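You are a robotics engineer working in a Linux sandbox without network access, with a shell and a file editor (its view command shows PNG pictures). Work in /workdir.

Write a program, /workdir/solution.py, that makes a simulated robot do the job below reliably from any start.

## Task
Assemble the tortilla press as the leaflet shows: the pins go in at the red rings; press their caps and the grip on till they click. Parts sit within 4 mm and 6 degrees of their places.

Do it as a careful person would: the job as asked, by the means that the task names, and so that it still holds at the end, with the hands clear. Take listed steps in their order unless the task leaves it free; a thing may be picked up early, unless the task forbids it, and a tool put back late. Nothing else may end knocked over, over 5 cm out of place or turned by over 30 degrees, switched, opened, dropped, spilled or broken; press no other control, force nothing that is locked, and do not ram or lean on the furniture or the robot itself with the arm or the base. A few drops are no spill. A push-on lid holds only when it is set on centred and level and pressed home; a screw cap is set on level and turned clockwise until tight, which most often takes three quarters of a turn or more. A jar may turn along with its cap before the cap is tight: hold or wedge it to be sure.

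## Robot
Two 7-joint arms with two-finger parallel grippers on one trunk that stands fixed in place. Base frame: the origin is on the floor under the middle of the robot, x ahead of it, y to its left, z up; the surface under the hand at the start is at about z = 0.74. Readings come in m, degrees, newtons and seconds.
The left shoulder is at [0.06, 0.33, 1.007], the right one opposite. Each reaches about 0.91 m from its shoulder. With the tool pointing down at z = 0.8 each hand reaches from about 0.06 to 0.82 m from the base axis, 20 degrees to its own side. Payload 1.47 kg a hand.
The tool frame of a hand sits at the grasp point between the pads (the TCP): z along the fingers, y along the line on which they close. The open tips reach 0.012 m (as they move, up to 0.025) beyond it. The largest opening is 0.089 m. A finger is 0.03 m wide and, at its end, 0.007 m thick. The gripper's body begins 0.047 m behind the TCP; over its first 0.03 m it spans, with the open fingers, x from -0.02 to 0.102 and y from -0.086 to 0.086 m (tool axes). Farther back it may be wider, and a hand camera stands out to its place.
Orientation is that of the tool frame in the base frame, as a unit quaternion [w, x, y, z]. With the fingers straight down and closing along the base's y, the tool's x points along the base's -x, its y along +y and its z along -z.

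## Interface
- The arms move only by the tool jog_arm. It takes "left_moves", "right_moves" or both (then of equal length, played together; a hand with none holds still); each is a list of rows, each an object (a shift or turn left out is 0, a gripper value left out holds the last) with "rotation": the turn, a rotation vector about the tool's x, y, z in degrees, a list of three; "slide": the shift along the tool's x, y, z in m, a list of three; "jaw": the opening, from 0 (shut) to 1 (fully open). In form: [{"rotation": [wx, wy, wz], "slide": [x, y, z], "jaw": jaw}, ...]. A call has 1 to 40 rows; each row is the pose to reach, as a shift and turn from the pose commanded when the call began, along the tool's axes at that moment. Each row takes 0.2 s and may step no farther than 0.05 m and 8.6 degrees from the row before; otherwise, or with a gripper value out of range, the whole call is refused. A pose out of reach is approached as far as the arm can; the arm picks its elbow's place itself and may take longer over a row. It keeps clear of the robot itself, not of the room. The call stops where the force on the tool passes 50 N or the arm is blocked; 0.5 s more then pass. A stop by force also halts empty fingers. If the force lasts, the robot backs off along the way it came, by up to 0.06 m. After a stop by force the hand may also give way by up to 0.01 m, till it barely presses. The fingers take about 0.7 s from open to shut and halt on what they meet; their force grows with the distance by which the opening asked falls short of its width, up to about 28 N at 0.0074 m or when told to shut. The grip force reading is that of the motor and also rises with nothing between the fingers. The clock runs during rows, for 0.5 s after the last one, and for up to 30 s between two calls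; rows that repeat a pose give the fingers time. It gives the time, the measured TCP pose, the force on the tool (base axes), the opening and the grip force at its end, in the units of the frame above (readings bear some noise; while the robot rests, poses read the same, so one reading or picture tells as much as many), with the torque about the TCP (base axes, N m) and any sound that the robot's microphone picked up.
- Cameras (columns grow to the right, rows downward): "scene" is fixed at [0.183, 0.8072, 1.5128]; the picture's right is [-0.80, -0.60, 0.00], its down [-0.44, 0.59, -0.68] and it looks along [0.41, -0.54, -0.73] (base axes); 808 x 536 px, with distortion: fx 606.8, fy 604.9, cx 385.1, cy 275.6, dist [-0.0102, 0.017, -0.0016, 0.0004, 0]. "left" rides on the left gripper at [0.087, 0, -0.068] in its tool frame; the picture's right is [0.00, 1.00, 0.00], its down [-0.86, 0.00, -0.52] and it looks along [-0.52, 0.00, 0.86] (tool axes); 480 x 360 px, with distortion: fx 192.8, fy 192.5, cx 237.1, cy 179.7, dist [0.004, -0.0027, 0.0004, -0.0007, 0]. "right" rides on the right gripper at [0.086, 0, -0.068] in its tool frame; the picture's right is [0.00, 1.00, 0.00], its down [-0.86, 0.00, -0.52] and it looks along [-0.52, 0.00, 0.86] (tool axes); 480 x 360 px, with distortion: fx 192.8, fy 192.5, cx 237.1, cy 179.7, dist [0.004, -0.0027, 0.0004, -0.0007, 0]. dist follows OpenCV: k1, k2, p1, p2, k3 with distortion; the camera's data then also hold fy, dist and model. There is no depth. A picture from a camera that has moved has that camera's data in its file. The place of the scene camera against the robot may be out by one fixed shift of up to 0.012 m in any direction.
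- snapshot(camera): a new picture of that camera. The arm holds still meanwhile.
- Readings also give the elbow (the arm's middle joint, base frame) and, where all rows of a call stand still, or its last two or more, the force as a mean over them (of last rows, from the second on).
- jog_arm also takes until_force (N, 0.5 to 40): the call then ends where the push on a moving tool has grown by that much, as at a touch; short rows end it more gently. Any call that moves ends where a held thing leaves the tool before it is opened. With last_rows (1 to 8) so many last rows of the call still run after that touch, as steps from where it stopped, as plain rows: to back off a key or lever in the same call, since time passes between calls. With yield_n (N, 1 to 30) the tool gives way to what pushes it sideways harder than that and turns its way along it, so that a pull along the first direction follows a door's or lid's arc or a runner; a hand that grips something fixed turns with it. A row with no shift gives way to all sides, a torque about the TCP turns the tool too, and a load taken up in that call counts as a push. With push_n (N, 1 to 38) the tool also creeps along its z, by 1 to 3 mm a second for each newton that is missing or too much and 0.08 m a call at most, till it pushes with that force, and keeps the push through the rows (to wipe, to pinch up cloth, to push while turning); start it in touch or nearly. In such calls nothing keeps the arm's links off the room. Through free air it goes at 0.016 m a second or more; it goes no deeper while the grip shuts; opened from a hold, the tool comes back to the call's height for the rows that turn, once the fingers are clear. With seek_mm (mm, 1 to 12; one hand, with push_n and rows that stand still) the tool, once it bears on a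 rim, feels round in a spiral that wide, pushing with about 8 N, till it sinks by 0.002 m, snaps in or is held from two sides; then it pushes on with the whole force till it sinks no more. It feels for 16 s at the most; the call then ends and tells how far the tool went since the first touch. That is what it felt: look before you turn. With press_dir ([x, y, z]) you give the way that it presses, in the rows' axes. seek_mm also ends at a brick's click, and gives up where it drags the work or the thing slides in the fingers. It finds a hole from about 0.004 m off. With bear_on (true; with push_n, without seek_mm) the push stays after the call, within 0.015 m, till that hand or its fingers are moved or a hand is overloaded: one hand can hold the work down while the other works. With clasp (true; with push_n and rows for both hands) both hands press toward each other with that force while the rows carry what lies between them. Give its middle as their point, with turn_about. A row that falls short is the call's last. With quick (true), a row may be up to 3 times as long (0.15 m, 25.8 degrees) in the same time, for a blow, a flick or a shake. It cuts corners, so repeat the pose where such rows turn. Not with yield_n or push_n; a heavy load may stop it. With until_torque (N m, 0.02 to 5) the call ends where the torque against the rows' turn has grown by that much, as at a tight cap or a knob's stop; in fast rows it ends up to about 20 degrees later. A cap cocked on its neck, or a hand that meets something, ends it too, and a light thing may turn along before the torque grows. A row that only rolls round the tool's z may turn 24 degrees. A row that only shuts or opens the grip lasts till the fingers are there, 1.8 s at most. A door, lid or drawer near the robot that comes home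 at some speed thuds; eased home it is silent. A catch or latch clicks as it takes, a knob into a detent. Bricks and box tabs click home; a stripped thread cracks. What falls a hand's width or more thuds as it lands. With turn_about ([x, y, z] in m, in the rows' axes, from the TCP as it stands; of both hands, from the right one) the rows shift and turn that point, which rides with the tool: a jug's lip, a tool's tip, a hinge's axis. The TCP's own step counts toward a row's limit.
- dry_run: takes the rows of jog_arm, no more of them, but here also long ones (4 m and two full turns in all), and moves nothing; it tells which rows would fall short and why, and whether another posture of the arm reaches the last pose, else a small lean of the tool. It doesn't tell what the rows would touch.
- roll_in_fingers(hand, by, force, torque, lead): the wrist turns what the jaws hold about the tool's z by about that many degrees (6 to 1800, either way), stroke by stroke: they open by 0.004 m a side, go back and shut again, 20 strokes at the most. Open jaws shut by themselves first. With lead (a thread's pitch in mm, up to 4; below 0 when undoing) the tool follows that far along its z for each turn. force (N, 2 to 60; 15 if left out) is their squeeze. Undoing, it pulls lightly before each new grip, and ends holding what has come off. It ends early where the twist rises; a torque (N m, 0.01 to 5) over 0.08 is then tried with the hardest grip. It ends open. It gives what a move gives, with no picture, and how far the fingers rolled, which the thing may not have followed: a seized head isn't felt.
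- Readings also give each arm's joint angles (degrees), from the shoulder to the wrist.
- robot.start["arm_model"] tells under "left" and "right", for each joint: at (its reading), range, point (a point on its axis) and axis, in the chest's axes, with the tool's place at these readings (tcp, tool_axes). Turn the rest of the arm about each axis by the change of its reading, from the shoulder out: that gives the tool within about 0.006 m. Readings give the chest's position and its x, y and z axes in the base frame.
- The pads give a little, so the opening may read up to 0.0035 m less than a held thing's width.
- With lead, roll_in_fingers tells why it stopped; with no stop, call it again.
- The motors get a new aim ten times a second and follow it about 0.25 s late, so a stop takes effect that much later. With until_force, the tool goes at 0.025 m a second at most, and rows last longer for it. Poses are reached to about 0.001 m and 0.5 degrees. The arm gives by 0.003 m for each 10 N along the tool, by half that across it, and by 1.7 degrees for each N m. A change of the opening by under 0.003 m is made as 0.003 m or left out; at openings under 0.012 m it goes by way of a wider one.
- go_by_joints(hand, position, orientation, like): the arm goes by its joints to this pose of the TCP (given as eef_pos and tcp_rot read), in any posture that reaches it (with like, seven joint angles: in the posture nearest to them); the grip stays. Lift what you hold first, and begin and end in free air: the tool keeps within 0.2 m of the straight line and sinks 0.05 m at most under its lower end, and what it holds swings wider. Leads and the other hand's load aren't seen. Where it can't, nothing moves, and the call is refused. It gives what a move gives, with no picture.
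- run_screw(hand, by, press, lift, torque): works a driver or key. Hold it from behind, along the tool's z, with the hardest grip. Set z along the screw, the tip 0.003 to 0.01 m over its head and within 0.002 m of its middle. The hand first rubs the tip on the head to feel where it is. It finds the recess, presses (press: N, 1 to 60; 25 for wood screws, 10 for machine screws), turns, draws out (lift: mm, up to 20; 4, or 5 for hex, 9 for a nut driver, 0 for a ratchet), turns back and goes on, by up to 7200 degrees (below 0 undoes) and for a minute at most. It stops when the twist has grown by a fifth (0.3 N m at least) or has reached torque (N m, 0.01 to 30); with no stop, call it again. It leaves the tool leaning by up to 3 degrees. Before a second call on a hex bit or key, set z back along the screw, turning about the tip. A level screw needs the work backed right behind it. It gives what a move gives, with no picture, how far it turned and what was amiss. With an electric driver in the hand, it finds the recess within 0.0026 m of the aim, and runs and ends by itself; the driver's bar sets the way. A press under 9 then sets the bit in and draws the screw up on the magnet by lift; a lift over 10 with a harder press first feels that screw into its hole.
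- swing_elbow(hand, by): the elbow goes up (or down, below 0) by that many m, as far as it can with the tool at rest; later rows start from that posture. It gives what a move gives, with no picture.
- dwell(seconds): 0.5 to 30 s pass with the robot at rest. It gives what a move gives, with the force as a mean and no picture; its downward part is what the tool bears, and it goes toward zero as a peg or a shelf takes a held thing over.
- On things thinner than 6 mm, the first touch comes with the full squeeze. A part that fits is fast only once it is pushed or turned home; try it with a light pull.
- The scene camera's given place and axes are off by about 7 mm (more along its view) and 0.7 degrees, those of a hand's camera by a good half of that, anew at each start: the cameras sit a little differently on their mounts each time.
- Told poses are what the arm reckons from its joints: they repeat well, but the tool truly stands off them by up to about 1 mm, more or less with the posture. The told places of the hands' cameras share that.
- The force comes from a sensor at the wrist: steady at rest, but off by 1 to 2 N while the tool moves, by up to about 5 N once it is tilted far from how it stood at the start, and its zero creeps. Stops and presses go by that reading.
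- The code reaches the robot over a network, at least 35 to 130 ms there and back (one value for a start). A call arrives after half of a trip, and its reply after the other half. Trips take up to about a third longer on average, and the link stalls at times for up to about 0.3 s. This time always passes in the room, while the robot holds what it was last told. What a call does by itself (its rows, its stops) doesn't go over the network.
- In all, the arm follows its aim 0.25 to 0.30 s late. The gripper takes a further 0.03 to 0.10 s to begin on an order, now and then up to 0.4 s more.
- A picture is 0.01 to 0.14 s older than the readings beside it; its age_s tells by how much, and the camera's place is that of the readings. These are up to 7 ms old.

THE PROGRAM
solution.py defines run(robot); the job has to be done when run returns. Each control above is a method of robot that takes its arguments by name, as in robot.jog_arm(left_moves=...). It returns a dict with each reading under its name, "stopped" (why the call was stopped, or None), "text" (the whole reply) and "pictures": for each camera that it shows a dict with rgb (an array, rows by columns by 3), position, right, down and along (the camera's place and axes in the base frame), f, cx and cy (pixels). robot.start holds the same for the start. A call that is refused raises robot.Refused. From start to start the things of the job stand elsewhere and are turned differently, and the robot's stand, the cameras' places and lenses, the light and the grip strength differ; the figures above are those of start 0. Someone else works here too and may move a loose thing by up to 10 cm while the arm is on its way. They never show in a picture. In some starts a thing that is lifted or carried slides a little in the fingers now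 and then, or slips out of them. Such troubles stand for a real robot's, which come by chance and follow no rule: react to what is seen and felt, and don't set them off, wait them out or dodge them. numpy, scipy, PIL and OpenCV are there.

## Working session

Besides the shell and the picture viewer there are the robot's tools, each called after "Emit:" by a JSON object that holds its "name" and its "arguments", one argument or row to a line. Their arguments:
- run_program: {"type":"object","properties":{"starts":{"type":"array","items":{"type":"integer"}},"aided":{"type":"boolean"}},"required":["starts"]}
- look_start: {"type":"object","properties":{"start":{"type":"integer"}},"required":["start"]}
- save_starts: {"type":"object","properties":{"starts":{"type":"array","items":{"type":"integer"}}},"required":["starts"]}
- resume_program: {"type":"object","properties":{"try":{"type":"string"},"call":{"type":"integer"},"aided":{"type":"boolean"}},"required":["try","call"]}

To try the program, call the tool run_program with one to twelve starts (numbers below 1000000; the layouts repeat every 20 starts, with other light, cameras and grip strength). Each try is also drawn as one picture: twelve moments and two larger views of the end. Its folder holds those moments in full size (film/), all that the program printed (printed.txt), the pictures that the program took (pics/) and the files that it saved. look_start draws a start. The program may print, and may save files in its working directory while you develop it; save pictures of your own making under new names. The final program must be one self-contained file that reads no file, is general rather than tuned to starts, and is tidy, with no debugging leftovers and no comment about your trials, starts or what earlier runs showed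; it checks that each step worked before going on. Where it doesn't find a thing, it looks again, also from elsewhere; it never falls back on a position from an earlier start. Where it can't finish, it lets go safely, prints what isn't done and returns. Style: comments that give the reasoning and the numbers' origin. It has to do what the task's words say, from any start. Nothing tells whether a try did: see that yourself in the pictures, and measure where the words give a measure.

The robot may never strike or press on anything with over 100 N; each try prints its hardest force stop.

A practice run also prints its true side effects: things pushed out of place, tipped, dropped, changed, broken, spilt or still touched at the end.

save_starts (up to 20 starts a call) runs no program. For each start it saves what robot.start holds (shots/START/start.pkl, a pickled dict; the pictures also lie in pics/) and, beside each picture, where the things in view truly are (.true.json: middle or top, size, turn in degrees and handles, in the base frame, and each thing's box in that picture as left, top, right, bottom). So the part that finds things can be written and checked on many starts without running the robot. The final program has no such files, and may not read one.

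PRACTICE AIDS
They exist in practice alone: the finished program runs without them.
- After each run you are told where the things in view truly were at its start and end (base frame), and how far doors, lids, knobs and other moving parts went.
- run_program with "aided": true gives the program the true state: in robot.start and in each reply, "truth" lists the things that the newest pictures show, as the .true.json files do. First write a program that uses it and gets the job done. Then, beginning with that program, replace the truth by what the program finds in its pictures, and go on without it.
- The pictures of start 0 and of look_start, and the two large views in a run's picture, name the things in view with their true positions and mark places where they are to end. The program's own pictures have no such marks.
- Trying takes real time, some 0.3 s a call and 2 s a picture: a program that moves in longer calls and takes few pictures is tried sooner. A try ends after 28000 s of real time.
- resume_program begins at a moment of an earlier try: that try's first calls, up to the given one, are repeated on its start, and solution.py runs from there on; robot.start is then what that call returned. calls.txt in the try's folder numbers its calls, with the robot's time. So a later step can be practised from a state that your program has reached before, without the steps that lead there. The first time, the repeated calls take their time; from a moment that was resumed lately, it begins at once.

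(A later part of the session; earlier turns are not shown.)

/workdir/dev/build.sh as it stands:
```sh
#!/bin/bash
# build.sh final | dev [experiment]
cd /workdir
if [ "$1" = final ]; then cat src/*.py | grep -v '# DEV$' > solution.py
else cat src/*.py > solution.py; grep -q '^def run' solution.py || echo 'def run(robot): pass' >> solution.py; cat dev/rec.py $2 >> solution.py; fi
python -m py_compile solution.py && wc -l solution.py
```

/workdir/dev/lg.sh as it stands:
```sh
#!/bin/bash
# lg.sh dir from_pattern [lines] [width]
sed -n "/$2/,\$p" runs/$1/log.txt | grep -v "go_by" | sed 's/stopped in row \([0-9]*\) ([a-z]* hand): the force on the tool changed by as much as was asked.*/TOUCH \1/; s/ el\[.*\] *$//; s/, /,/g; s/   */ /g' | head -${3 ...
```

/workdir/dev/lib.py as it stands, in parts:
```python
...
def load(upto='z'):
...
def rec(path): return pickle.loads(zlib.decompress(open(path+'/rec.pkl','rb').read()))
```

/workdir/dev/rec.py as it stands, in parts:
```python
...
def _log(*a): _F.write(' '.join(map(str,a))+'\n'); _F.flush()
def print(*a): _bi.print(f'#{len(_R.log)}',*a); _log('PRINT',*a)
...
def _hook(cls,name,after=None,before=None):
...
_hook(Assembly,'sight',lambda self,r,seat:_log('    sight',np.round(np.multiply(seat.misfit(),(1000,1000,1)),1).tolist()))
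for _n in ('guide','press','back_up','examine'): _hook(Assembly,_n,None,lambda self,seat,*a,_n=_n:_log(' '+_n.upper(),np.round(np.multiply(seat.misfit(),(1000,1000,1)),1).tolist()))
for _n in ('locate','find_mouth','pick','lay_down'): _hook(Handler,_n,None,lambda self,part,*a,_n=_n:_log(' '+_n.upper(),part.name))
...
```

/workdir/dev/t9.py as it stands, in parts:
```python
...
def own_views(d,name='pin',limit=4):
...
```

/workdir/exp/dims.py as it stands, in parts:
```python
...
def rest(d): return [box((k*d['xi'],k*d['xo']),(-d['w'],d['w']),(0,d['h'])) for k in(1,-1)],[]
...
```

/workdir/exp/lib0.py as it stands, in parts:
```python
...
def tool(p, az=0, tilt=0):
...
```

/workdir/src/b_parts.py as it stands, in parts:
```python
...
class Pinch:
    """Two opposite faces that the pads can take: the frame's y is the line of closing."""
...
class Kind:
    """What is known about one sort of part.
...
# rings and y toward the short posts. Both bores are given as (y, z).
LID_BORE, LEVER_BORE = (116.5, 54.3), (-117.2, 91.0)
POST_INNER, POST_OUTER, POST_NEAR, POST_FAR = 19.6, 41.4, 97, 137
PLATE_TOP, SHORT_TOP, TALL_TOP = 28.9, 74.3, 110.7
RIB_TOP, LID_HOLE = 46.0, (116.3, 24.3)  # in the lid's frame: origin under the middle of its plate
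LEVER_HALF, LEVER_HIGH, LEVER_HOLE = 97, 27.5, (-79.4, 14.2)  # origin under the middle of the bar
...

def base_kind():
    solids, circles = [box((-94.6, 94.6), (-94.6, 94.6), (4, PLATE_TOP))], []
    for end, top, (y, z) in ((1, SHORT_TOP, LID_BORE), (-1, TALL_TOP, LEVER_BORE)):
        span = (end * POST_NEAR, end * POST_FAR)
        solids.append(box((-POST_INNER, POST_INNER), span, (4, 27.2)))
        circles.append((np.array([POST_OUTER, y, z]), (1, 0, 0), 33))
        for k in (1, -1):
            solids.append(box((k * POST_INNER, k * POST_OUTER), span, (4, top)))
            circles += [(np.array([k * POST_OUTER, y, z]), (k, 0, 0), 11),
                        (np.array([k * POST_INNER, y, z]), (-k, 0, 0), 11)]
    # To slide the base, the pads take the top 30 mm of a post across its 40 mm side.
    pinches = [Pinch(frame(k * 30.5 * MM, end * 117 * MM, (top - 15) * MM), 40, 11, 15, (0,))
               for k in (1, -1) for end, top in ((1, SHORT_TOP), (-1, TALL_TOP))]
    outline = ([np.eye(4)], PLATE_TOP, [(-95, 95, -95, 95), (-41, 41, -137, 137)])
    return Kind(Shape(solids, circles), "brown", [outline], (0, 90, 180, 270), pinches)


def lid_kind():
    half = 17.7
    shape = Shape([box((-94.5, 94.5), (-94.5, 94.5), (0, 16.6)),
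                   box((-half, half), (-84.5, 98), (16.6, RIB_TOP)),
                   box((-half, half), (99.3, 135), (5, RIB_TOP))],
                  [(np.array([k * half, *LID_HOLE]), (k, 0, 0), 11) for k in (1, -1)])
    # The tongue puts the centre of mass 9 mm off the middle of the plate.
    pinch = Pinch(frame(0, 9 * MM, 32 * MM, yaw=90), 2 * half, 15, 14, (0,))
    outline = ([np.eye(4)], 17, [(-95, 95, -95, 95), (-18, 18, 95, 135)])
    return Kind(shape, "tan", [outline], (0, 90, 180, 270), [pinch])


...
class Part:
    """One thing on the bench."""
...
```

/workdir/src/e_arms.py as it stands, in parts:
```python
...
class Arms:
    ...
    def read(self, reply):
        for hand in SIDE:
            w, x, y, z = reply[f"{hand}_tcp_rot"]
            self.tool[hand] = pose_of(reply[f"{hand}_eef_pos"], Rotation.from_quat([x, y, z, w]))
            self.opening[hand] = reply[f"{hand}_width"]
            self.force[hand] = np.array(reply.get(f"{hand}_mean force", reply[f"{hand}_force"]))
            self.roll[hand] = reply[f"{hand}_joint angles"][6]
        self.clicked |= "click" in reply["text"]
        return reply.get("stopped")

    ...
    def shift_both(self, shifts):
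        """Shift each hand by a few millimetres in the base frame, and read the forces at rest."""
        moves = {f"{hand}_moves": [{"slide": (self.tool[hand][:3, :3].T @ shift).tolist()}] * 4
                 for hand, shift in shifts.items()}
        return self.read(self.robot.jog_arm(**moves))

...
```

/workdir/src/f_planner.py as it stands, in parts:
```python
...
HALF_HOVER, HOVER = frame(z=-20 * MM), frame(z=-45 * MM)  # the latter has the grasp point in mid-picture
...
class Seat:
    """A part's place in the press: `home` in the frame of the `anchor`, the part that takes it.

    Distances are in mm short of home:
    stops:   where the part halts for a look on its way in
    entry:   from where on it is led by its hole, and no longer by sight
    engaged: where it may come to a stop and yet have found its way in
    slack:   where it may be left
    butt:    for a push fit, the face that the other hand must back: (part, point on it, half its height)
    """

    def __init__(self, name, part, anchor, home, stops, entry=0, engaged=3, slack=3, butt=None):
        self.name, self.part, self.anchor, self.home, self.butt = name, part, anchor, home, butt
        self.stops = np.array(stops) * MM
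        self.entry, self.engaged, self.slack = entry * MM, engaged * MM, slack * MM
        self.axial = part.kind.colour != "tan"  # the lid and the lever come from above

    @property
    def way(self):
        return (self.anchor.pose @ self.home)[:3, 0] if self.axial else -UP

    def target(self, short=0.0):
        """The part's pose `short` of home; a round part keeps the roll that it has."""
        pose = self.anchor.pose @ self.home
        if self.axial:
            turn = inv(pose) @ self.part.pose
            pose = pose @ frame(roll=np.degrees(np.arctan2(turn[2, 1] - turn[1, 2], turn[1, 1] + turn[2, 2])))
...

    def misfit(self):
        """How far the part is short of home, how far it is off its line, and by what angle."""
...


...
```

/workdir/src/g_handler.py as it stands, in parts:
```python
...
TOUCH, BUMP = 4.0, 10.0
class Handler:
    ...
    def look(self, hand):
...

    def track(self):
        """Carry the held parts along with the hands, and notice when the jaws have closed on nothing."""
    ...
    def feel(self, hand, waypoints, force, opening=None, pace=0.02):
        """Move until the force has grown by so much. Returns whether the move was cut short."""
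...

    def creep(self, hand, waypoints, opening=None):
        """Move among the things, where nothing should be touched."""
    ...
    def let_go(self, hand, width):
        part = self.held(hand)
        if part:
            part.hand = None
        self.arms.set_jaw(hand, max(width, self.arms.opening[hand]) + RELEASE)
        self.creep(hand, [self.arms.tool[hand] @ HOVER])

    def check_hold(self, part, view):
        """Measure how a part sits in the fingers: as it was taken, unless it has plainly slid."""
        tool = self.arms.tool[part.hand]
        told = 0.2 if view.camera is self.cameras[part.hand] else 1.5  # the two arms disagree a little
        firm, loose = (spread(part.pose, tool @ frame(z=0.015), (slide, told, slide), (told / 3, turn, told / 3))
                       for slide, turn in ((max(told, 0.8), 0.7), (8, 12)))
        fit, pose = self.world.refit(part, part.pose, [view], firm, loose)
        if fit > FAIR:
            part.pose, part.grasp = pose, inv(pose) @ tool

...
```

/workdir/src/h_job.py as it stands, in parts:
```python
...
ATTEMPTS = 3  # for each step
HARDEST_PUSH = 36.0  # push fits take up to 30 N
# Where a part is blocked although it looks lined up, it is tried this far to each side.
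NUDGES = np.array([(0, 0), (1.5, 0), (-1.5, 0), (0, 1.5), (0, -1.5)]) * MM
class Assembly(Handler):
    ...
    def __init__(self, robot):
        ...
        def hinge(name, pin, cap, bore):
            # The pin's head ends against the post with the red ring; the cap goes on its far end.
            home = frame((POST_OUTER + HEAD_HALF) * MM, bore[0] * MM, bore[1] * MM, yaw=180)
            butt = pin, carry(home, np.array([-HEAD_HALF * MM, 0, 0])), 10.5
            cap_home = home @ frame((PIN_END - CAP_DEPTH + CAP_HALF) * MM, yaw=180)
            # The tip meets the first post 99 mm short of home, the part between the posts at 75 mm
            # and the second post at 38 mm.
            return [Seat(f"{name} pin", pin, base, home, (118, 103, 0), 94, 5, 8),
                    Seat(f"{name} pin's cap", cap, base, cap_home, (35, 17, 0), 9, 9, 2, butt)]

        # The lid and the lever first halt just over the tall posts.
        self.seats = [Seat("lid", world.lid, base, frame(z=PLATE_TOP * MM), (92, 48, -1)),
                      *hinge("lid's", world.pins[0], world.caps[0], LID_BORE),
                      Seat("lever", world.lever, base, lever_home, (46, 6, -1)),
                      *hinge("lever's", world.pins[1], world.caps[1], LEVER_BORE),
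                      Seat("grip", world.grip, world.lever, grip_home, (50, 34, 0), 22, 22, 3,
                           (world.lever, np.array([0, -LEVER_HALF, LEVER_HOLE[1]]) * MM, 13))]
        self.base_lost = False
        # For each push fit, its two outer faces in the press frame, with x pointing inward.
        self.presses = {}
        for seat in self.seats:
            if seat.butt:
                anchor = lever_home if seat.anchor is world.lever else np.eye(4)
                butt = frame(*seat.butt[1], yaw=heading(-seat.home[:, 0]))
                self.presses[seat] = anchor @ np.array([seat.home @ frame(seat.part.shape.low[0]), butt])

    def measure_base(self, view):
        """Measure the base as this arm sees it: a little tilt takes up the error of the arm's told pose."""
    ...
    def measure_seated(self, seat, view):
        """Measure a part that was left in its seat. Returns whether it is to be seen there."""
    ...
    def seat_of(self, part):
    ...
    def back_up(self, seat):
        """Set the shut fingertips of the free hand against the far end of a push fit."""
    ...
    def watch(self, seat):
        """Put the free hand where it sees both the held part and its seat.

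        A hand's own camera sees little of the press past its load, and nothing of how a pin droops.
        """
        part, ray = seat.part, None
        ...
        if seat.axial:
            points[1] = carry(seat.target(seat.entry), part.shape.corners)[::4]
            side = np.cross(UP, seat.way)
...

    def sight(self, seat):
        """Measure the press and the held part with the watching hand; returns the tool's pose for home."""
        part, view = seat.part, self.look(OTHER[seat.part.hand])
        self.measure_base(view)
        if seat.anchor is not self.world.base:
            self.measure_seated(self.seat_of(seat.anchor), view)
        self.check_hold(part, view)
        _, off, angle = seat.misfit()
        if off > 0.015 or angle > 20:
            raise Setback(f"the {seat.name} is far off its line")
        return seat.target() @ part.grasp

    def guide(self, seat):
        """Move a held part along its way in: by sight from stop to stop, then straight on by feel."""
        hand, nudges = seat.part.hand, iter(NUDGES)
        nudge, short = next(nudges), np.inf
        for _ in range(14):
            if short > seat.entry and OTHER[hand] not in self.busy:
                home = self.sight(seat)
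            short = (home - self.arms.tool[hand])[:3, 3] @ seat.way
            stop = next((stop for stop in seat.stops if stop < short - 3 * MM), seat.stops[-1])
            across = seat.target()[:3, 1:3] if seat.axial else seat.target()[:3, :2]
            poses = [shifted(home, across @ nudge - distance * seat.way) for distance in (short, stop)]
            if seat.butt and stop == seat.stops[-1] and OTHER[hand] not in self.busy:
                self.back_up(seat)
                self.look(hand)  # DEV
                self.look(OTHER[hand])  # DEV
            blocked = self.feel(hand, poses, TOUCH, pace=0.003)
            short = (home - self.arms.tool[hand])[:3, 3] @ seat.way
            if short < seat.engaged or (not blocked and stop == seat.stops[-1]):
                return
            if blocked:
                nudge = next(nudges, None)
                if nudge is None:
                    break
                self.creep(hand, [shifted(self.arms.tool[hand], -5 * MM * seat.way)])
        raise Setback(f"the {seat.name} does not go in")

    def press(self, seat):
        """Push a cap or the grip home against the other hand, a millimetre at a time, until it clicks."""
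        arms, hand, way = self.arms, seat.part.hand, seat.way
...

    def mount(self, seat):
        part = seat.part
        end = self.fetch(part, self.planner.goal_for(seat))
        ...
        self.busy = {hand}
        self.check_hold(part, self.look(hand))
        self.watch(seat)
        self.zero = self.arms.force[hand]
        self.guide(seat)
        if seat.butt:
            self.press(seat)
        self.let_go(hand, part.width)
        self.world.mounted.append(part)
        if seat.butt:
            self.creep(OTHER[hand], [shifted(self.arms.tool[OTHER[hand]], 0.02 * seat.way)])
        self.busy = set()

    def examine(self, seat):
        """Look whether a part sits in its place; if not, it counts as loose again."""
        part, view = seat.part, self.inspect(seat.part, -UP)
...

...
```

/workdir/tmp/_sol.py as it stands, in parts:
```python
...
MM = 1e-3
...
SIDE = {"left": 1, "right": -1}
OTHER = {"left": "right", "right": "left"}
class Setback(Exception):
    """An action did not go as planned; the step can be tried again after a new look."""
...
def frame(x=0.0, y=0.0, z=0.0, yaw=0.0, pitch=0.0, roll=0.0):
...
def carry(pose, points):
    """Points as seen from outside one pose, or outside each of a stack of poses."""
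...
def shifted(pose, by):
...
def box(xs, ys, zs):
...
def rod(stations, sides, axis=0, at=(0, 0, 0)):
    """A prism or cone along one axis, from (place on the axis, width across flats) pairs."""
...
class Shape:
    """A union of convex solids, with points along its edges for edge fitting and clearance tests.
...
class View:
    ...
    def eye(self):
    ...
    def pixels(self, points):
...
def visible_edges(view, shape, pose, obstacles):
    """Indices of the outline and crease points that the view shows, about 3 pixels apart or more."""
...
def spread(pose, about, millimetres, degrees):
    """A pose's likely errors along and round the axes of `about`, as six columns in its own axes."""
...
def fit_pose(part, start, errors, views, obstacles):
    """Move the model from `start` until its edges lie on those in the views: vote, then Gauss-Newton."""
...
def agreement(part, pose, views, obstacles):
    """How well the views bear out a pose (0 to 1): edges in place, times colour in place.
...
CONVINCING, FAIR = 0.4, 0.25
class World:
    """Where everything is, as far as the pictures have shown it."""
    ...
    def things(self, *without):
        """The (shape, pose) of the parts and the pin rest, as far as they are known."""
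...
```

```bash
cd /workdir && python - <<'E'
p='src/b_parts.py'; s=open(p).read()
a=s.index('def base_kind():'); b=s.index('def lid_kind():')
s=s[:a]+'''def post_outline(side, bore):
    """One post as a solid and its circles; both bores lie 20 mm under the tops of their posts."""
    (y, z), end = bore, np.sign(bore[0])
    solid = box((side * POST_INNER, side * POST_OUTER), (end * POST_NEAR, end * POST_FAR), (4, z + 19.5))
    circles = [(np.array([side * POST_OUTER, y, z]), (side, 0, 0), 11),
               (np.array([side * POST_INNER, y, z]), (-side, 0, 0), 11)]
    return solid, circles + [(np.array([POST_OUTER, y, z]), (1, 0, 0), 33)] * (side > 0)


def post_kind(side, bore):
    solid, circles = post_outline(side, bore)
    return Kind(Shape([solid], circles, spacing=2.5 * MM), "brown", [], (0,))


def base_kind():
    solids, circles, pinches = [box((-94.6, 94.6), (-94.6, 94.6), (4, PLATE_TOP))], [], []
    for bore in (LID_BORE, LEVER_BORE):
        end = np.sign(bore[0])
        solids.append(box((-POST_INNER, POST_INNER), (end * POST_NEAR, end * POST_FAR), (4, 27.2)))
        for side in (1, -1):
            solid, its_circles = post_outline(side, bore)
            solids.append(solid)
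            circles += its_circles
            # To slide the base, the pads take the top 30 mm of a post across its 40 mm side.
            pinches.append(Pinch(frame(*solid.mean(0)[:2], solid[:, 2].max() - 15 * MM), 40, 11, 15, (0,)))
    outline = ([np.eye(4)], PLATE_TOP, [(-95, 95, -95, 95), (-41, 41, -137, 137)])
    return Kind(Shape(solids, circles), "brown", [outline], (0, 90, 180, 270), pinches)


'''+s[b:]
s=s.replace("LID_BORE, LEVER_BORE = (116.5, 54.3), (-117.2, 91.0)","LID_BORE, LEVER_BORE = (116.5, 54.8), (-117.2, 91.2)")
s=s.replace("PLATE_TOP, SHORT_TOP, TALL_TOP = 28.9, 74.3, 110.7","PLATE_TOP = 28.9")
open(p,'w').write(s)

p='src/f_planner.py'; s=open(p).read()
a=s.index('    Distances are in mm short of home:'); b=s.index('    @property\n    def way')
s=s[:a]+'''    stops:    the distances from home, in mm, at which the part halts for a look on its way in
    slack:    how far short of home it may be left
    landmark: for a part that goes in level, the thing that it meets first
    butt:     for a push fit, the face that the other hand must back: (part, point on it, half its height)
    """

    def __init__(self, name, part, anchor, home, stops, slack, landmark=None, butt=None):
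        self.name, self.part, self.anchor, self.home = name, part, anchor, home
        self.stops, self.slack, self.landmark, self.butt = np.array(stops) * MM, slack * MM, landmark, butt
        self.axial = landmark is not None
        self.clicked = False

'''+s[b:]
open(p,'w').write(s)

p='src/e_arms.py'; s=open(p).read()
s=s.replace('''self.clicked |= "click" in reply["text"]''','''self.clicked |= any(sound in str(reply.get("heard")) for sound in ("snap", "click"))''')
s=s.replace('''"""Shift each hand by a few millimetres in the base frame, and read the forces at rest."""
        moves = {f"{hand}_moves": [{"slide": (self.tool[hand][:3, :3].T @ shift).tolist()}] * 4
                 for hand, shift in shifts.items()}''','''"""Shift the aim of each hand, in the base frame, and read the forces at rest."""
        count = int(max(map(norm, shifts.values())) / 0.005) + 1
        moves = {f"{hand}_moves": [{"slide": (self.tool[hand][:3, :3].T @ shift * min(1, k / count)).tolist()}
                                   for k in range(1, count + 4)] for hand, shift in shifts.items()}''')
open(p,'w').write(s)

p='src/g_handler.py'; s=open(p).read()
s=s.replace('''        firm, loose = (spread(part.pose, tool @ frame(z=0.015), (slide, told, slide), (told / 3, turn, told / 3))
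                       for slide, turn in ((max(told, 0.8), 0.7), (8, 12)))''','''        droop = 7 if part in self.world.pins else 0.7  # only a pin is held far from its centre of mass
        firm, loose = (spread(part.pose, tool @ frame(z=0.015), (slide, told, slide), (told / 3, turn, told / 3))
                       for slide, turn in ((1.5, droop), (8, 12)))''')
s=s.replace('''        self.creep(hand, [self.arms.tool[hand] @ HOVER])

    def check_hold''','''        self.feel(hand, [self.arms.tool[hand] @ HOVER], BUMP)

    def check_hold''')
open(p,'w').write(s)

p='src/h_job.py'; s=open(p).read()
a=s.index("            # The tip meets the first post"); b=s.index("        self.base_lost = False")
s=s[:a]+'''            near, far = (Part("post", post_kind(side, bore)) for side in (1, -1))
            # The tip meets the first post 99 mm short of home, the part between the posts at 75 mm
            # and the second post at 38 mm; it halts just past each. The cap meets the tip at 13 mm.
            return [Seat(f"{name} pin", pin, base, home, (122, 88, 64, 28, 0), 8, near),
                    Seat(f"{name} pin's cap", cap, base, cap_home, (24, 0), 2, far, butt)]

        # The lid and the lever first halt just over the tall posts. The grip meets its peg at 29 mm.
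        self.seats = [Seat("lid", world.lid, base, frame(z=PLATE_TOP * MM), (92, 48, -1), 3),
                      *hinge("lid's", world.pins[0], world.caps[0], LID_BORE),
                      Seat("lever", world.lever, base, lever_home, (46, 6, -1), 3),
                      *hinge("lever's", world.pins[1], world.caps[1], LEVER_BORE),
                      Seat("grip", world.grip, world.lever, grip_home, (42, 0), 3, world.lever,
                           (world.lever, np.array([0, -LEVER_HALF, LEVER_HOLE[1]]) * MM, 13))]
'''+s[b:]
s=s.replace("carry(seat.target(seat.entry), part.shape.corners)[::4]","carry(seat.target(), part.shape.corners)[::4]")
a=s.index("    def sight(self, seat):"); b=s.index("    def mount(self, seat):")
s=s[:a]+'''    def sight(self, seat):
        """Measure the press with the watching hand, and the held part too if it is a big one."""
        view = self.look(OTHER[seat.part.hand])
        self.measure_base(view)
        if seat.anchor is not self.world.base:
            self.measure_seated(self.seat_of(seat.anchor), view)
        if not seat.axial:
            self.check_hold(seat.part, view)
        _, off, angle = seat.misfit()
        if off > 0.015 or angle > 20:
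            raise Setback(f"the {seat.name} is far off its line")

    def line_up(self, seat):
        """Look along a held part at its seat. Returns by how much this arm sees the seat elsewhere.

        With both in one picture, the errors of the arms' told poses drop out.
        """
        part, landmark, expected = seat.part, seat.landmark, seat.anchor.pose
        view = self.look(part.hand)
        self.check_hold(part, view)
        errors = spread(expected, seat.target(), (0.7, 1.5, 1.5), (0.2,) * 3)
        others = self.world.things(seat.anchor)
        pose = fit_pose(landmark, expected, errors, [view], others)
        point = carry(seat.target(seat.stops[0]), part.shape.high * (1, 0, 0))
        seen = agreement(landmark, pose, [view], others) > FAIR
        return seen * (carry(pose @ inv(expected), point) - point)

    def advance(self, seat, offset, stop, force):
        """Bring a held part onto its line, `offset` aside, and along it to a stop. Returns how far it got."""
        part = seat.part
        poses = [shifted(seat.target(short), offset) @ part.grasp for short in (seat.misfit()[0], stop)]
        self.feel(part.hand, poses, force, pace=0.003)
        return seat.misfit()[0]

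    def nudges(self, seat):
        return iter(NUDGES @ (seat.target()[:3, 1:3] if seat.axial else seat.target()[:3, :2]).T)

    def guide(self, seat):
        """Move a held part home from stop to stop; where it is blocked, back off and try a little aside."""
        hand, nudges = seat.part.hand, self.nudges(seat)
        nudge, offset = next(nudges), np.zeros(3)
        for _ in range(15):
            short = seat.misfit()[0]
            if seat.axial and short > seat.stops[0] - 5 * MM:
                offset = self.line_up(seat)
            stop = next((stop for stop in seat.stops if stop < short - 5 * MM), seat.stops[-1])
            if self.advance(seat, offset + nudge, stop, SLIDE if seat.axial else TOUCH) < seat.slack:
                return
            # The look also tells whether the part has only pushed the base ahead of it.
            self.sight(seat)
            short = seat.misfit()[0]
            if short > stop + 3 * MM:
                nudge = next(nudges, None)
                if nudge is None:
                    break
                outside = seat.axial and short > seat.stops[1] + 5 * MM
                back = seat.stops[0] - short if outside else 5 * MM
                self.feel(hand, [shifted(self.arms.tool[hand], -back * seat.way)], BUMP)
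        raise Setback(f"the {seat.name} does not go in")

    def squeeze(self, hand, way, depth):
        """Press the hands together until something clicks. Returns whether it did.

        Each arm yields like a spring of about 1.1 N/mm, so both have to lean in if the press is to
        stay where it is. `depth` is how far they must have closed by the time the push is firm.
        """
        arms, other = self.arms, OTHER[hand]
        start = {side: arms.tool[side][:3, 3] for side in SIDE}
        aims, zero = dict(start), arms.force[hand] - arms.force[other]
        arms.clicked, push, step = False, 0.0, 3 * MM
        try:
            for _ in range(25):
                gone = {side: (arms.tool[side][:3, 3] - start[side]) @ way for side in SIDE}
                if arms.clicked or push > HARDEST_PUSH or (push > 12 and gone[hand] - gone[other] < depth):
                    break
                shifts = {hand: step * way, other: -(gone[other] + step * (push > 2.5)) * way}
                aims = {side: aims[side] + shifts[side] for side in SIDE}
                arms.shift_both(shifts)
                self.track()
                push = (zero - arms.force[hand] + arms.force[other]) @ way / 2
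        finally:
            arms.shift_both({side: arms.tool[side][:3, 3] - aims[side] + back * way
                             for side, back in ((hand, -MM), (other, 2 * MM))})
        return arms.clicked

    def press(self, seat):
        """Push a held cap or the grip on, against the other hand, until it clicks."""
        hand, offset = seat.part.hand, self.line_up(seat)
        self.advance(seat, offset, seat.stops[0] - 6 * MM, TOUCH)
        self.back_up(seat)
        for nudge in self.nudges(seat):
            short = self.advance(seat, offset + nudge, 0, TOUCH)
            # It meets its peg 11 to 13 mm past the first stop; 6 mm farther it is surely on.
            depth = short - (seat.stops[0] - 18 * MM)
            seat.clicked = self.squeeze(hand, seat.way, depth)
            self.track()
            if seat.clicked or seat.misfit()[0] < seat.stops[0] - 18 * MM:
                return
            self.feel(hand, [shifted(self.arms.tool[hand], -5 * MM * seat.way)], BUMP)
        raise Setback(f"the {seat.name} does not go on")

'''+s[b:]
a=s.index("        self.check_hold(part, self.look(hand))\n        self.watch(seat)"); b=s.index("    def examine(self, seat):")
s=s[:a]+'''        self.watch(seat)
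        self.sight(seat)
        if seat.butt:
            self.press(seat)
        else:
            self.guide(seat)
        self.world.mounted.append(part)
        self.let_go(hand, part.width)
        if seat.butt:
            self.feel(OTHER[hand], [shifted(self.arms.tool[OTHER[hand]], 0.02 * seat.way)], BUMP)
        self.busy = set()

'''+s[b:]
s=s.replace('''HARDEST_PUSH = 36.0''','''SLIDE = 6.0  # enough for a pin's cone to centre itself, and too little to slide the base and lid
HARDEST_PUSH = 36.0''')
open(p,'w').write(s)

p='dev/rec.py'; s=open(p).read()
s=s.replace("for _n in ('guide','press','back_up','examine'):","_hook(Assembly,'line_up',lambda self,r,seat:_log('    line_up',np.round(r*1000,1).tolist()))\n_hook(Assembly,'advance',lambda self,r,*a:_log('    short',round(r*1000,1)))\nfor _n in ('guide','press','back_up','examine'):")
open(p,'w').write(s)
E
grep -n "SHORT_TOP\|TALL_TOP\|\.entry\|\.engaged" src/*; cat > dev/t11.py <<'E'
import sys; sys.path.insert(0,'dev')
from t9 import *
w=World(); ims=[]
for d,name,side in (('007_start23','pin',1),('008_start23','pin',1),('008_start28','pin',1),('008_start23','cap',-1)):
    for v,g,base,lid in own_views('runs/'+d,name,limit=2):
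        post=Part('post',post_kind(side,LID_BORE)); part=w.pins[0] if name=='pin' else w.caps[0]
        if name=='cap':
            fits=pickle.load(open('runs/'+d+'/fits.pkl','rb')); held=[f for f in fits if f[1]==[v.n] and f[3]=='cap'][0][5]
        else: held=v.tool@inv(g)
        others=[(w.lid.shape,lid),(part.shape,held)]; home=base@frame(side*.0414,.1165,.0548); res=[]
        for dy,dz in ((0,0),(1.2,0),(-1.2,0),(0,1.2),(0,-1.2)):
            e=base@frame(0,dy*MM,dz*MM); pose=fit_pose(post,e,spread(e,home,(.7,1.5,1.5),(.2,)*3),[v],others)
            res.append(str(((inv(home)@pose@inv(base)@home)[:3,3]*1000).round(1).tolist())+f'{agreement(post,pose,[v],others):.2f}')
        print(d,v.n,*res)
E
python dev/t11.py
```

```text
007_start23 75 [0.1, -0.1, -0.0]0.03 [-0.0, -0.1, -0.0]0.03 [0.1, -0.1, -0.0]0.03 [0.1, -0.1, -0.0]0.03 [0.0, -0.1, -0.0]0.03
007_start23 77 [0.1, -0.3, -0.1]0.07 [0.1, -0.3, -0.1]0.06 [0.2, -0.3, -0.1]0.07 [0.2, -0.3, -0.1]0.07 [0.1, -0.3, -0.1]0.06
008_start23 70 [-0.0, 0.1, 0.2]0.01 [-0.0, 0.1, 0.1]0.01 [0.1, 0.1, 0.2]0.01 [0.0, 0.1, 0.2]0.01 [-0.0, 0.1, 0.1]0.01
008_start23 95 [-0.0, 0.5, 2.0]0.00 [-0.1, 0.5, 2.0]0.00 [0.0, 0.4, 2.0]0.00 [-0.0, 0.5, 2.0]0.00 [0.1, 0.4, -2.9]0.00
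008_start28 72 [0.1, -0.9, 0.9]0.24 [0.0, -0.9, 0.9]0.24 [0.1, -0.9, 0.9]0.24 [0.1, -0.9, 1.0]0.24 [0.1, -0.8, -2.5]0.24
008_start28 98 [-0.0, -0.3, 0.3]0.50 [-0.0, -0.3, 0.3]0.50 [0.0, -0.3, 0.3]0.51 [0.0, -0.3, 0.3]0.50 [-0.1, -0.3, 0.2]0.49
008_start23 144 [0.0, -0.0, 0.0]0.00 [0.0, 1.2, 0.0]0.00 [0.0, -1.2, 0.0]0.00 [0.0, -0.0, 1.2]0.00 [0.0, -0.0, -1.2]0.00
008_start23 163 [-0.1, -0.3, 0.4]0.69 [-0.1, -0.3, 0.4]0.69 [-0.2, -0.3, 0.4]0.68 [-0.2, -0.3, 0.4]0.68 [-0.1, -0.3, 0.4]0.69
```

```bash
cd /workdir && cat >> dev/t11.py <<'E'
        if v.n in (95,72,163,70):
            pose=fit_pose(post,base,spread(base,home,(.7,1.5,1.5),(.2,)*3),[v],others)
            c=v.pixels(home[None,:3,3])[0].astype(int); v.image=255*(v.image/255)**.7
            im=cv2.resize(v.image.astype(np.uint8)[...,::-1],None,fx=5,fy=5,interpolation=cv2.INTER_CUBIC)
            for T,col in ((base,(0,255,0)),(pose,(255,255,0))):
                for u in v.pixels(carry(T,post.shape.points[visible_edges(v,post.shape,T,others)])): cv2.circle(im,tuple(((u+.5)*5-.5).round().astype(int)),1,col,-1)
            ims.append(im[(c[1]-50)*5:(c[1]+40)*5,(c[0]-35)*5:(c[0]+35)*5])
cv2.imwrite('tmp/a.png',np.hstack(ims))
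E
python dev/t11.py >/dev/null
```

```text
(no output)
```

View /workdir/tmp/a.png

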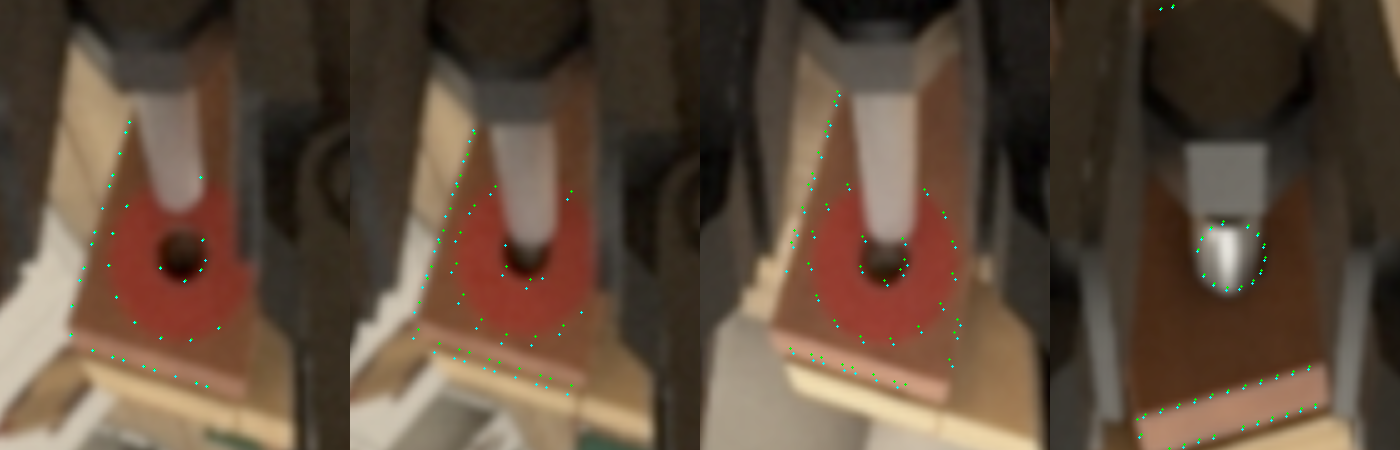

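```bash
cd /workdir && python - <<'E'
p='src/b_parts.py'; s=open(p).read()
a=s.index('def post_kind(side, bore):'); b=s.index('def base_kind():')
s=s[:a]+'''def landmark_kinds(bore):
    """What a hand sees past its load at either end of a bore: the red ring, and the far post."""
    ring = rod([(POST_OUTER - 0.2, RING), (POST_OUTER, RING)], 32, at=(0, *bore))
    post, holes = post_outline(-1, bore)
    return (Kind(Shape([ring], post_outline(1, bore)[1][:1]), "red", [], (0,)),
            Kind(Shape([post], holes), "brown", [], (0,)))


'''+s[b:]
s=s.replace("(1, 0, 0), 33)] * (side > 0)","(1, 0, 0), RING)] * (side > 0)").replace("PLATE_TOP = 28.9","PLATE_TOP, RING = 28.9, 33")
open(p,'w').write(s)
p='src/h_job.py'; s=open(p).read()
s=s.replace('''near, far = (Part("post", post_kind(side, bore)) for side in (1, -1))''','''ring, post = (Part("landmark", kind) for kind in landmark_kinds(bore))''').replace("8, near)","8, ring)").replace("2, far, butt","2, post, butt")
open(p,'w').write(s)
E
sed -i "s/post_kind(side,LID_BORE)/landmark_kinds(LID_BORE)[side<0]/" dev/t11.py; python dev/t11.py; dev/build.sh dev
```

```text
007_start23 75 [0.0, -0.1, -0.1]0.50 [0.0, -0.1, -0.1]0.51 [0.1, -0.2, -0.1]0.48 [-0.1, -1.6, 2.9]0.28 [-0.0, -0.1, -0.1]0.49
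007_start23 77 [-0.0, -0.3, -0.3]0.44 [-0.1, -0.3, -0.3]0.42 [0.0, -0.4, -0.3]0.42 [-0.0, -0.3, -0.3]0.43 [-0.1, -0.3, -0.3]0.42
008_start23 70 [-0.1, 0.1, 0.1]0.52 [-0.1, 0.1, 0.1]0.52 [-0.1, 0.1, 0.1]0.53 [-0.1, 0.1, 0.1]0.53 [-0.1, 0.1, 0.1]0.51
008_start23 95 [0.0, 0.3, -0.3]0.49 [-0.0, 0.4, -0.3]0.49 [0.1, 0.3, -0.3]0.48 [0.0, 0.3, -0.3]0.49 [-0.0, 0.4, -0.3]0.49
008_start28 72 [-0.1, -0.9, 0.6]0.59 [-0.1, -0.9, 0.6]0.60 [-0.1, -0.9, 0.6]0.61 [-0.0, -0.9, 0.6]0.59 [-0.2, -0.9, 0.6]0.60
008_start28 98 [-0.1, -0.4, 0.2]0.62 [-0.1, -0.3, 0.2]0.62 [-0.1, -0.4, 0.2]0.62 [-0.0, -0.3, 0.2]0.59 [-0.1, -0.3, 0.2]0.62
008_start23 144 [0.0, -0.0, 0.0]0.00 [0.0, 1.2, 0.0]0.00 [0.0, -1.2, 0.0]0.00 [0.0, -0.0, 1.2]0.00 [0.0, -0.0, -1.2]0.00
008_start23 163 [-0.2, -0.3, 0.4]0.73 [-0.2, -0.3, 0.4]0.72 [-0.2, -0.3, 0.4]0.68 [-0.2, -0.3, 0.4]0.68 [-0.1, -0.3, 0.4]0.72
1984 solution.py
```

Emit:
{"name": "run_program", "arguments": {
  "starts": [28,23,20,21]
}}

```text
start 28: the program ran to its end; ended at 255 s after 142 calls; force stops 0; side effects: press pin1 is still touched; picture: runs/009_start28/film.png
truly, at the start (base frame, m): press base middle [0.519, 0.132, 0.796], turned -178.0 degrees; press lid middle [0.538, 0.407, 0.763], turned -179.0 degrees; press lever middle [0.612, -0.051, 0.754], turned -94.0 degrees; hinge pin middle [0.422, -0.184, 0.76], turned -104.0 degrees; hinge pin middle [0.474, -0.197, 0.76], turned -104.0 degrees; lever grip middle [0.682, -0.136, 0.752], turned -107.0 degrees; end cap middle [0.596, -0.159, 0.751], turned 34.0 degrees; end cap middle [0.544, -0.206, 0.751], turned -21.0 degrees; pin rest middle [0.449, -0.185, 0.75], turned -104.0 degrees
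truly, at the end (base frame, m): press base middle [0.519, 0.132, 0.796], turned -178.0 degrees; press lid middle [0.521, 0.112, 0.793], turned -179.0 degrees; press lever middle [0.612, -0.051, 0.754], turned -94.0 degrees; hinge pin middle [0.422, -0.184, 0.76], turned -123.0 degrees; hinge pin middle [0.476, 0.015, 0.794], turned 94.0 degrees; lever grip middle [0.682, -0.136, 0.752], turned -107.0 degrees; end cap middle [0.596, -0.159, 0.751], turned 34.0 degrees; end cap middle [0.544, -0.206, 0.751], turned -21.0 degrees; pin rest middle [0.449, -0.185, 0.75], turned -104.0 degrees; tortilla press leaflet middle [0.808, 0.29, 0.873], turned -100.0 degrees
#92 lid's pin: the lid's pin does not go in
#117 lid's pin: the lid's pin does not go in
#142 lid's pin: the lid's pin does not go in
#142 calls 142 real 355 cpu 17

start 23: the program ran to its end; ended at 660 s after 282 calls; force stops 0; side effects: none; picture: runs/009_start23/film.png
truly, at the start (base frame, m): press base middle [0.584, 0.074, 0.796], turned -91.0 degrees; press lid middle [0.586, 0.352, 0.763], turned -112.0 degrees; press lever middle [0.674, -0.118, 0.754], turned -94.0 degrees; hinge pin middle [0.475, -0.19, 0.76], turned -87.0 degrees; hinge pin middle [0.529, -0.188, 0.76], turned -87.0 degrees; lever grip middle [0.597, -0.058, 0.752], turned -82.0 degrees; end cap middle [0.704, -0.269, 0.751], turned 0.0 degrees; end cap middle [0.731, -0.208, 0.751], turned 40.0 degrees; pin rest middle [0.502, -0.184, 0.75], turned -87.0 degrees
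truly, at the end (base frame, m): press base middle [0.581, 0.075, 0.796], turned -91.0 degrees; press lid middle [0.601, 0.074, 0.793], turned -91.0 degrees; press lever middle [0.557, 0.076, 0.831], turned -91.0 degrees; hinge pin middle [0.698, 0.072, 0.794], turned -92.0 degrees; hinge pin middle [0.463, 0.075, 0.83], turned -92.0 degrees; lever grip middle [0.597, -0.058, 0.752], turned -82.0 degrees; end cap middle [0.698, 0.127, 0.794], turned 179.0 degrees; end cap middle [0.464, 0.129, 0.83], turned 179.0 degrees; pin rest middle [0.502, -0.184, 0.75], turned -87.0 degrees
#280 lever's pin's cap: the left arm finds no way to where it is needed
#281 lever's pin's cap: the left arm finds no way to where it is needed
#282 lever's pin's cap: the left arm finds no way to where it is needed
#282 calls 282 real 821 cpu 32

start 20: the program ran to its end; ended at 160 s after 65 calls; force stops 0; side effects: press pin0 is still touched; picture: runs/009_start20/film.png
truly, at the start (base frame, m): press base middle [0.634, 0.201, 0.796], turned -89.0 degrees; press lid middle [0.585, 0.478, 0.763], turned -24.0 degrees; press lever middle [0.733, 0.071, 0.754], turned -90.0 degrees; hinge pin middle [0.436, -0.091, 0.76], turned -94.0 degrees; hinge pin middle [0.49, -0.095, 0.76], turned -94.0 degrees; lever grip middle [0.673, 0.001, 0.752], turned -65.0 degrees; end cap middle [0.556, -0.02, 0.751], turned 39.0 degrees; end cap middle [0.538, -0.118, 0.751], turned -14.0 degrees; pin rest middle [0.463, -0.088, 0.75], turned -94.0 degrees
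truly, at the end (base frame, m): press base middle [0.634, 0.201, 0.796], turned -89.0 degrees; press lid middle [0.654, 0.201, 0.793], turned -89.0 degrees; press lever middle [0.733, 0.071, 0.754], turned -90.0 degrees; hinge pin middle [0.753, 0.08, 0.795], turned -180.0 degrees; hinge pin middle [0.49, -0.095, 0.76], turned -76.0 degrees; lever grip middle [0.673, 0.001, 0.752], turned -65.0 degrees; end cap middle [0.556, -0.02, 0.751], turned 39.0 degrees; end cap middle [0.538, -0.118, 0.751], turned -14.0 degrees; pin rest middle [0.463, -0.088, 0.75], turned -94.0 degrees; tortilla press leaflet middle [0.895, 0.42, 0.873], turned -91.0 degrees
#65 lid's pin: there is no place to look from
#65 lid's pin: there is no place to look from
#65 lid's pin: there is no place to look from
#65 calls 65 real 194 cpu 18

start 21: the program ran to its end; ended at 558 s after 248 calls; force stops 0; side effects: none; picture: runs/009_start21/film.png
truly, at the start (base frame, m): press base middle [0.558, 0.111, 0.796], turned 83.0 degrees; press lid middle [0.643, 0.384, 0.763], turned -18.0 degrees; press lever middle [0.584, -0.052, 0.754], turned -89.0 degrees; hinge pin middle [0.467, -0.182, 0.76], turned -108.0 degrees; hinge pin middle [0.518, -0.199, 0.76], turned -108.0 degrees; lever grip middle [0.73, -0.128, 0.752], turned -93.0 degrees; end cap middle [0.657, -0.133, 0.751], turned 40.0 degrees; end cap middle [0.606, -0.226, 0.751], turned 29.0 degrees; pin rest middle [0.494, -0.186, 0.75], turned -108.0 degrees
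truly, at the end (base frame, m): press base middle [0.558, 0.112, 0.796], turned 82.0 degrees; press lid middle [0.539, 0.115, 0.793], turned 82.0 degrees; press lever middle [0.584, 0.11, 0.831], turned 82.0 degrees; hinge pin middle [0.444, 0.129, 0.794], turned 83.0 degrees; hinge pin middle [0.519, -0.2, 0.76], turned -89.0 degrees; lever grip middle [0.73, -0.128, 0.752], turned -93.0 degrees; end cap middle [0.436, 0.074, 0.794], turned -8.0 degrees; end cap middle [0.606, -0.226, 0.751], turned 29.0 degrees; pin rest middle [0.495, -0.186, 0.75], turned -109.0 degrees; drip pan middle [0.575, 0.605, 0.752], turned 0.0 degrees
#201 lever: the lever does not go in
#221 lever: the lever does not go in
#248 lever: it is not in its place
#248 calls 248 real 745 cpu 24
```

```bash
cd /workdir && dev/lg.sh 009_start28 "GUIDE \[12" 45 130 | grep -v "fit base 0.[6-9]"; echo; dev/lg.sh 009_start21 "STEP lever" 75 130 | grep -v "fit base 0.[6-9]"
```

```text
 GUIDE [122.6,0.8,0.3]
 # 74 snap right
 fit pin 0.59 [0.6,0.2,-0.1] [-0.0,-0.5,0.0]
 fit pin 0.59 [0.9,0.2,-0.3] [-0.0,-0.5,0.0]
 line_up [0.1,0.2,1.0]
 # 75 t178 jog 6.0 R [368.3,15.9,811.4] 3/20 w21.3 F[-0.38,-0.23,0.32] 
 short 87.3
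 # 76 snap left
 sight [87.2,1.2,0.1]
 # 77 t181 jog 6.0 R [391.1,16.1,811.1] 3/20 w21.3 F[-0.36,0.0,0.38] 
 short 64.4
 # 78 snap left
 sight [64.4,0.8,0.2]
 # 79 t184 jog 6.0 R [414.2,16.8,810.2] 4/21 w21.3 F[-3.4,-2.4,0.4] right hand out of reach,approached as far as the arm can: row 
 short 41.2
 # 80 snap left
 sight [41.1,0.2,0.3]
 # 81 t185 jog 10.0 R [410.0,16.8,811.5] 4/20 w21.3 F[-0.34,-0.67,-0.35] 
 # 82 t187 jog 6.0 R [411.3,18.3,810.2] 3/21 w21.3 F[-1.2,-1.2,0.3] right hand out of reach,approached as far as the arm can: row 
 short 44.0
 # 83 snap left
 sight [44.0,1.6,0.3]
 # 84 t188 jog 10.0 R [406.5,18.1,810.3] 3/21 w21.3 F[-0.12,-0.85,0.19] 
 # 85 t190 jog 6.0 R [414.8,16.4,811.4] 4/21 w21.3 F[-3.1,1.4,-0.8] right hand out of reach,approached as far as the arm can: row 
 short 40.6
 # 86 snap left
 sight [40.6,0.9,0.5]
 # 87 t192 jog 10.0 R [412.0,16.2,812.1] 4/21 w21.3 F[0.24,2.27,-1.31] 
 # 88 t193 jog 6.0 R [413.6,16.6,812.5] 4/20 w21.3 F[-2.7,0.5,-1.6] right hand out of reach,approached as far as the arm can: row 
 short 41.9
 # 89 snap left
 sight [42.0,1.9,0.2]
 # 90 t194 jog 10.0 R [410.0,16.6,812.7] 4/20 w21.3 F[0.36,1.72,-2.04] 

STEP lever
 PLAN lever left [573.4,-53.3,769.8] 1/0 -> [593.3,107.7,846.2] 173/0 final
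 PICK lever
 # 167 t407 jog 10.0 R [408.9,123.9,887.2] 120/0 w88.8 F[-0.61,0.11,-0.03] 
 # 169 t413 jog R [398.9,-520.0,999.1] -130/0 w88.8 F[-0.64,0.0,0.1]
 # 172 t421 jog L [573.8,-53.3,899.0] 1/0 w44.8 F[0.28,-0.19,-0.38]
 # 173 t425 jog 10.0 L [573.3,-53.4,814.7] 1/0 w44.4 F[-0.06,-0.17,-0.38] 
 # 174 snap left
 fit lever 0.30 [-1.1,10.2,-0.2] [0.0,-0.0,0.0]
 fit lever 0.71 [-0.2,-0.0,-0.4] [0.0,-0.0,-0.7]
 fit lever 0.18 [-1.8,-7.4,-0.2] [-0.0,0.0,179.2]
 # 175 t429 jog 10.0 L [573.1,-52.3,770.2] 1/0 w44.4 F[0.15,-0.06,-0.52] 
 # 176 t431 jog L [573.2,-52.0,770.3] 1/0 w36.0 F[0.15,0.07,-0.45]
 # 177 t437 jog 10.0 L [573.8,-52.4,905.9] 1/0 w36.0 F[0.15,-0.02,-1.48] 
 # 179 t444 jog L [593.0,107.5,905.7] 172/1 w36.0 F[0.39,-0.25,-1.36]
 # 180 t446 jog 10.0 L [593.0,107.9,893.3] 173/0 w36.0 F[0.22,0.0,-1.47] 
 # 182 t452 jog R [339.0,116.2,908.7] -0/40 w88.8 F[-0.57,0.47,-0.06]
 # 183 t456 jog 10.0 R [339.0,116.1,827.9] -0/40 w88.8 F[-0.69,0.18,0.05] 
 # 184 snap right
 # 185 snap right
 fit base 0.46 [0.1,-0.5,-0.8] [-0.1,-0.0,-0.2]
 fit base 0.45 [-0.1,-0.4,-0.3] [-0.1,-0.0,-0.4]
 fit lever 0.60 [-0.3,0.6,1.2] [-0.0,-0.0,0.2]
 fit lever 0.61 [-0.6,2.3,1.1] [-0.1,0.1,0.2]
 sight [49.4,1.3,0.8]
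 GUIDE [49.4,1.3,0.8]
 # 186 t461 jog 4.0 L [594.3,108.1,849.3] 172/0 w36.0 F[0.21,-0.17,-1.49] 
 short 5.7
 # 187 snap right
 fit base 0.46 [0.0,-0.3,-1.0] [0.0,0.0,-0.1]
 fit base 0.43 [-0.3,-0.3,-0.3] [-0.0,0.0,-0.2]
 fit lever 0.57 [0.1,-0.5,-0.3] [-0.6,0.0,-0.0]
 fit lever 0.56 [0.3,-2.5,-0.0] [-0.8,-0.0,-0.1]
 sight [5.7,0.2,1.1]
 # 188 t462 jog 4.0 L [594.8,107.4,847.6] 172/1 w36.0 F[0.3,-0.1,-0.4] TOUCH 5
 short 4.0
 # 189 snap right
 fit base 0.46 [-0.1,-0.1,-1.1] [0.1,0.1,-0.0]
 fit base 0.43 [-0.2,0.2,-0.3] [-0.1,0.0,-0.1]
 fit lever 0.57 [0.2,-0.3,-0.4] [0.6,0.0,0.1]
 fit lever 0.57 [0.8,-3.9,-1.0] [0.9,0.0,0.1]
 sight [3.6,0.9,0.4]
 # 190 t464 jog 10.0 L [594.6,107.6,852.2] 172/1 w36.0 F[-0.08,0.22,-1.4] 
 # 191 t466 jog 4.0 L [595.0,109.1,847.5] 172/0 w36.0 F[0.1,0.0,-0.3] TOUCH 6
 short 3.6
 # 192 snap right
 fit base 0.49 [-0.0,-0.2,-1.1] [0.0,0.1,-0.0]
 fit base 0.45 [0.0,0.2,-0.4] [-0.1,-0.0,0.0]
 fit lever 0.57 [0.0,-0.2,0.2] [0.2,-0.1,-0.0]
 fit lever 0.60 [-0.7,2.8,-0.6] [1.0,0.1,-0.2]
 sight [3.7,1.3,0.5]
 # 193 t467 jog 10.0 L [594.4,109.4,852.4] 172/1 w36.0 F[0.22,-0.28,-1.64] 
 # 194 t469 jog 4.0 L [594.6,106.4,847.1] 172/0 w36.0 F[-0.2,-0.1,0.1] TOUCH 7
 short 3.3
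 # 195 snap right
 fit base 0.45 [0.1,-0.1,-1.2] [0.1,0.0,-0.0]
 fit base 0.42 [0.0,0.3,-0.3] [-0.0,0.0,0.0]
 fit lever 0.55 [-0.3,0.1,0.7] [-0.0,0.2,-0.1]
 fit lever 0.53 [1.0,-7.4,0.3] [0.0,0.1,-0.0]
 sight [4.1,1.9,0.3]
 # 196 t470 jog 10.0 L [594.4,106.4,852.0] 172/0 w36.0 F[0.27,-0.24,-1.48] 
 # 197 t472 jog 4.0 L [593.4,108.3,847.2] 172/0 w36.0 F[0.5,-0.4,-0.9] TOUCH 6
 short 4.2
 # 198 snap right
 fit base 0.47 [-0.1,0.1,-1.2] [0.1,0.0,-0.0]
 fit base 0.44 [-0.1,0.6,-0.3] [-0.1,-0.0,0.0]
 fit lever 0.56 [-0.2,-0.0,-0.0] [0.1,-0.1,-0.1]
 fit lever 0.54 [0.6,-3.9,5.5] [-3.2,-0.1,-0.0]
 sight [4.2,0.8,0.4]
 # 199 t474 jog 10.0 L [593.3,108.3,852.1] 172/0 w36.0 F[0.13,-0.29,-1.87] 
 # 200 t475 jog 4.0 L [595.7,107.7,847.2] 172/0 w36.0 F[0.1,0.1,-0.5] TOUCH 5
 short 4.2
 # 201 snap right
 fit base 0.47 [-0.1,-0.1,-1.2] [0.1,0.1,-0.0]
 fit base 0.42 [-0.0,0.3,-0.3] [-0.1,0.0,0.0]
```

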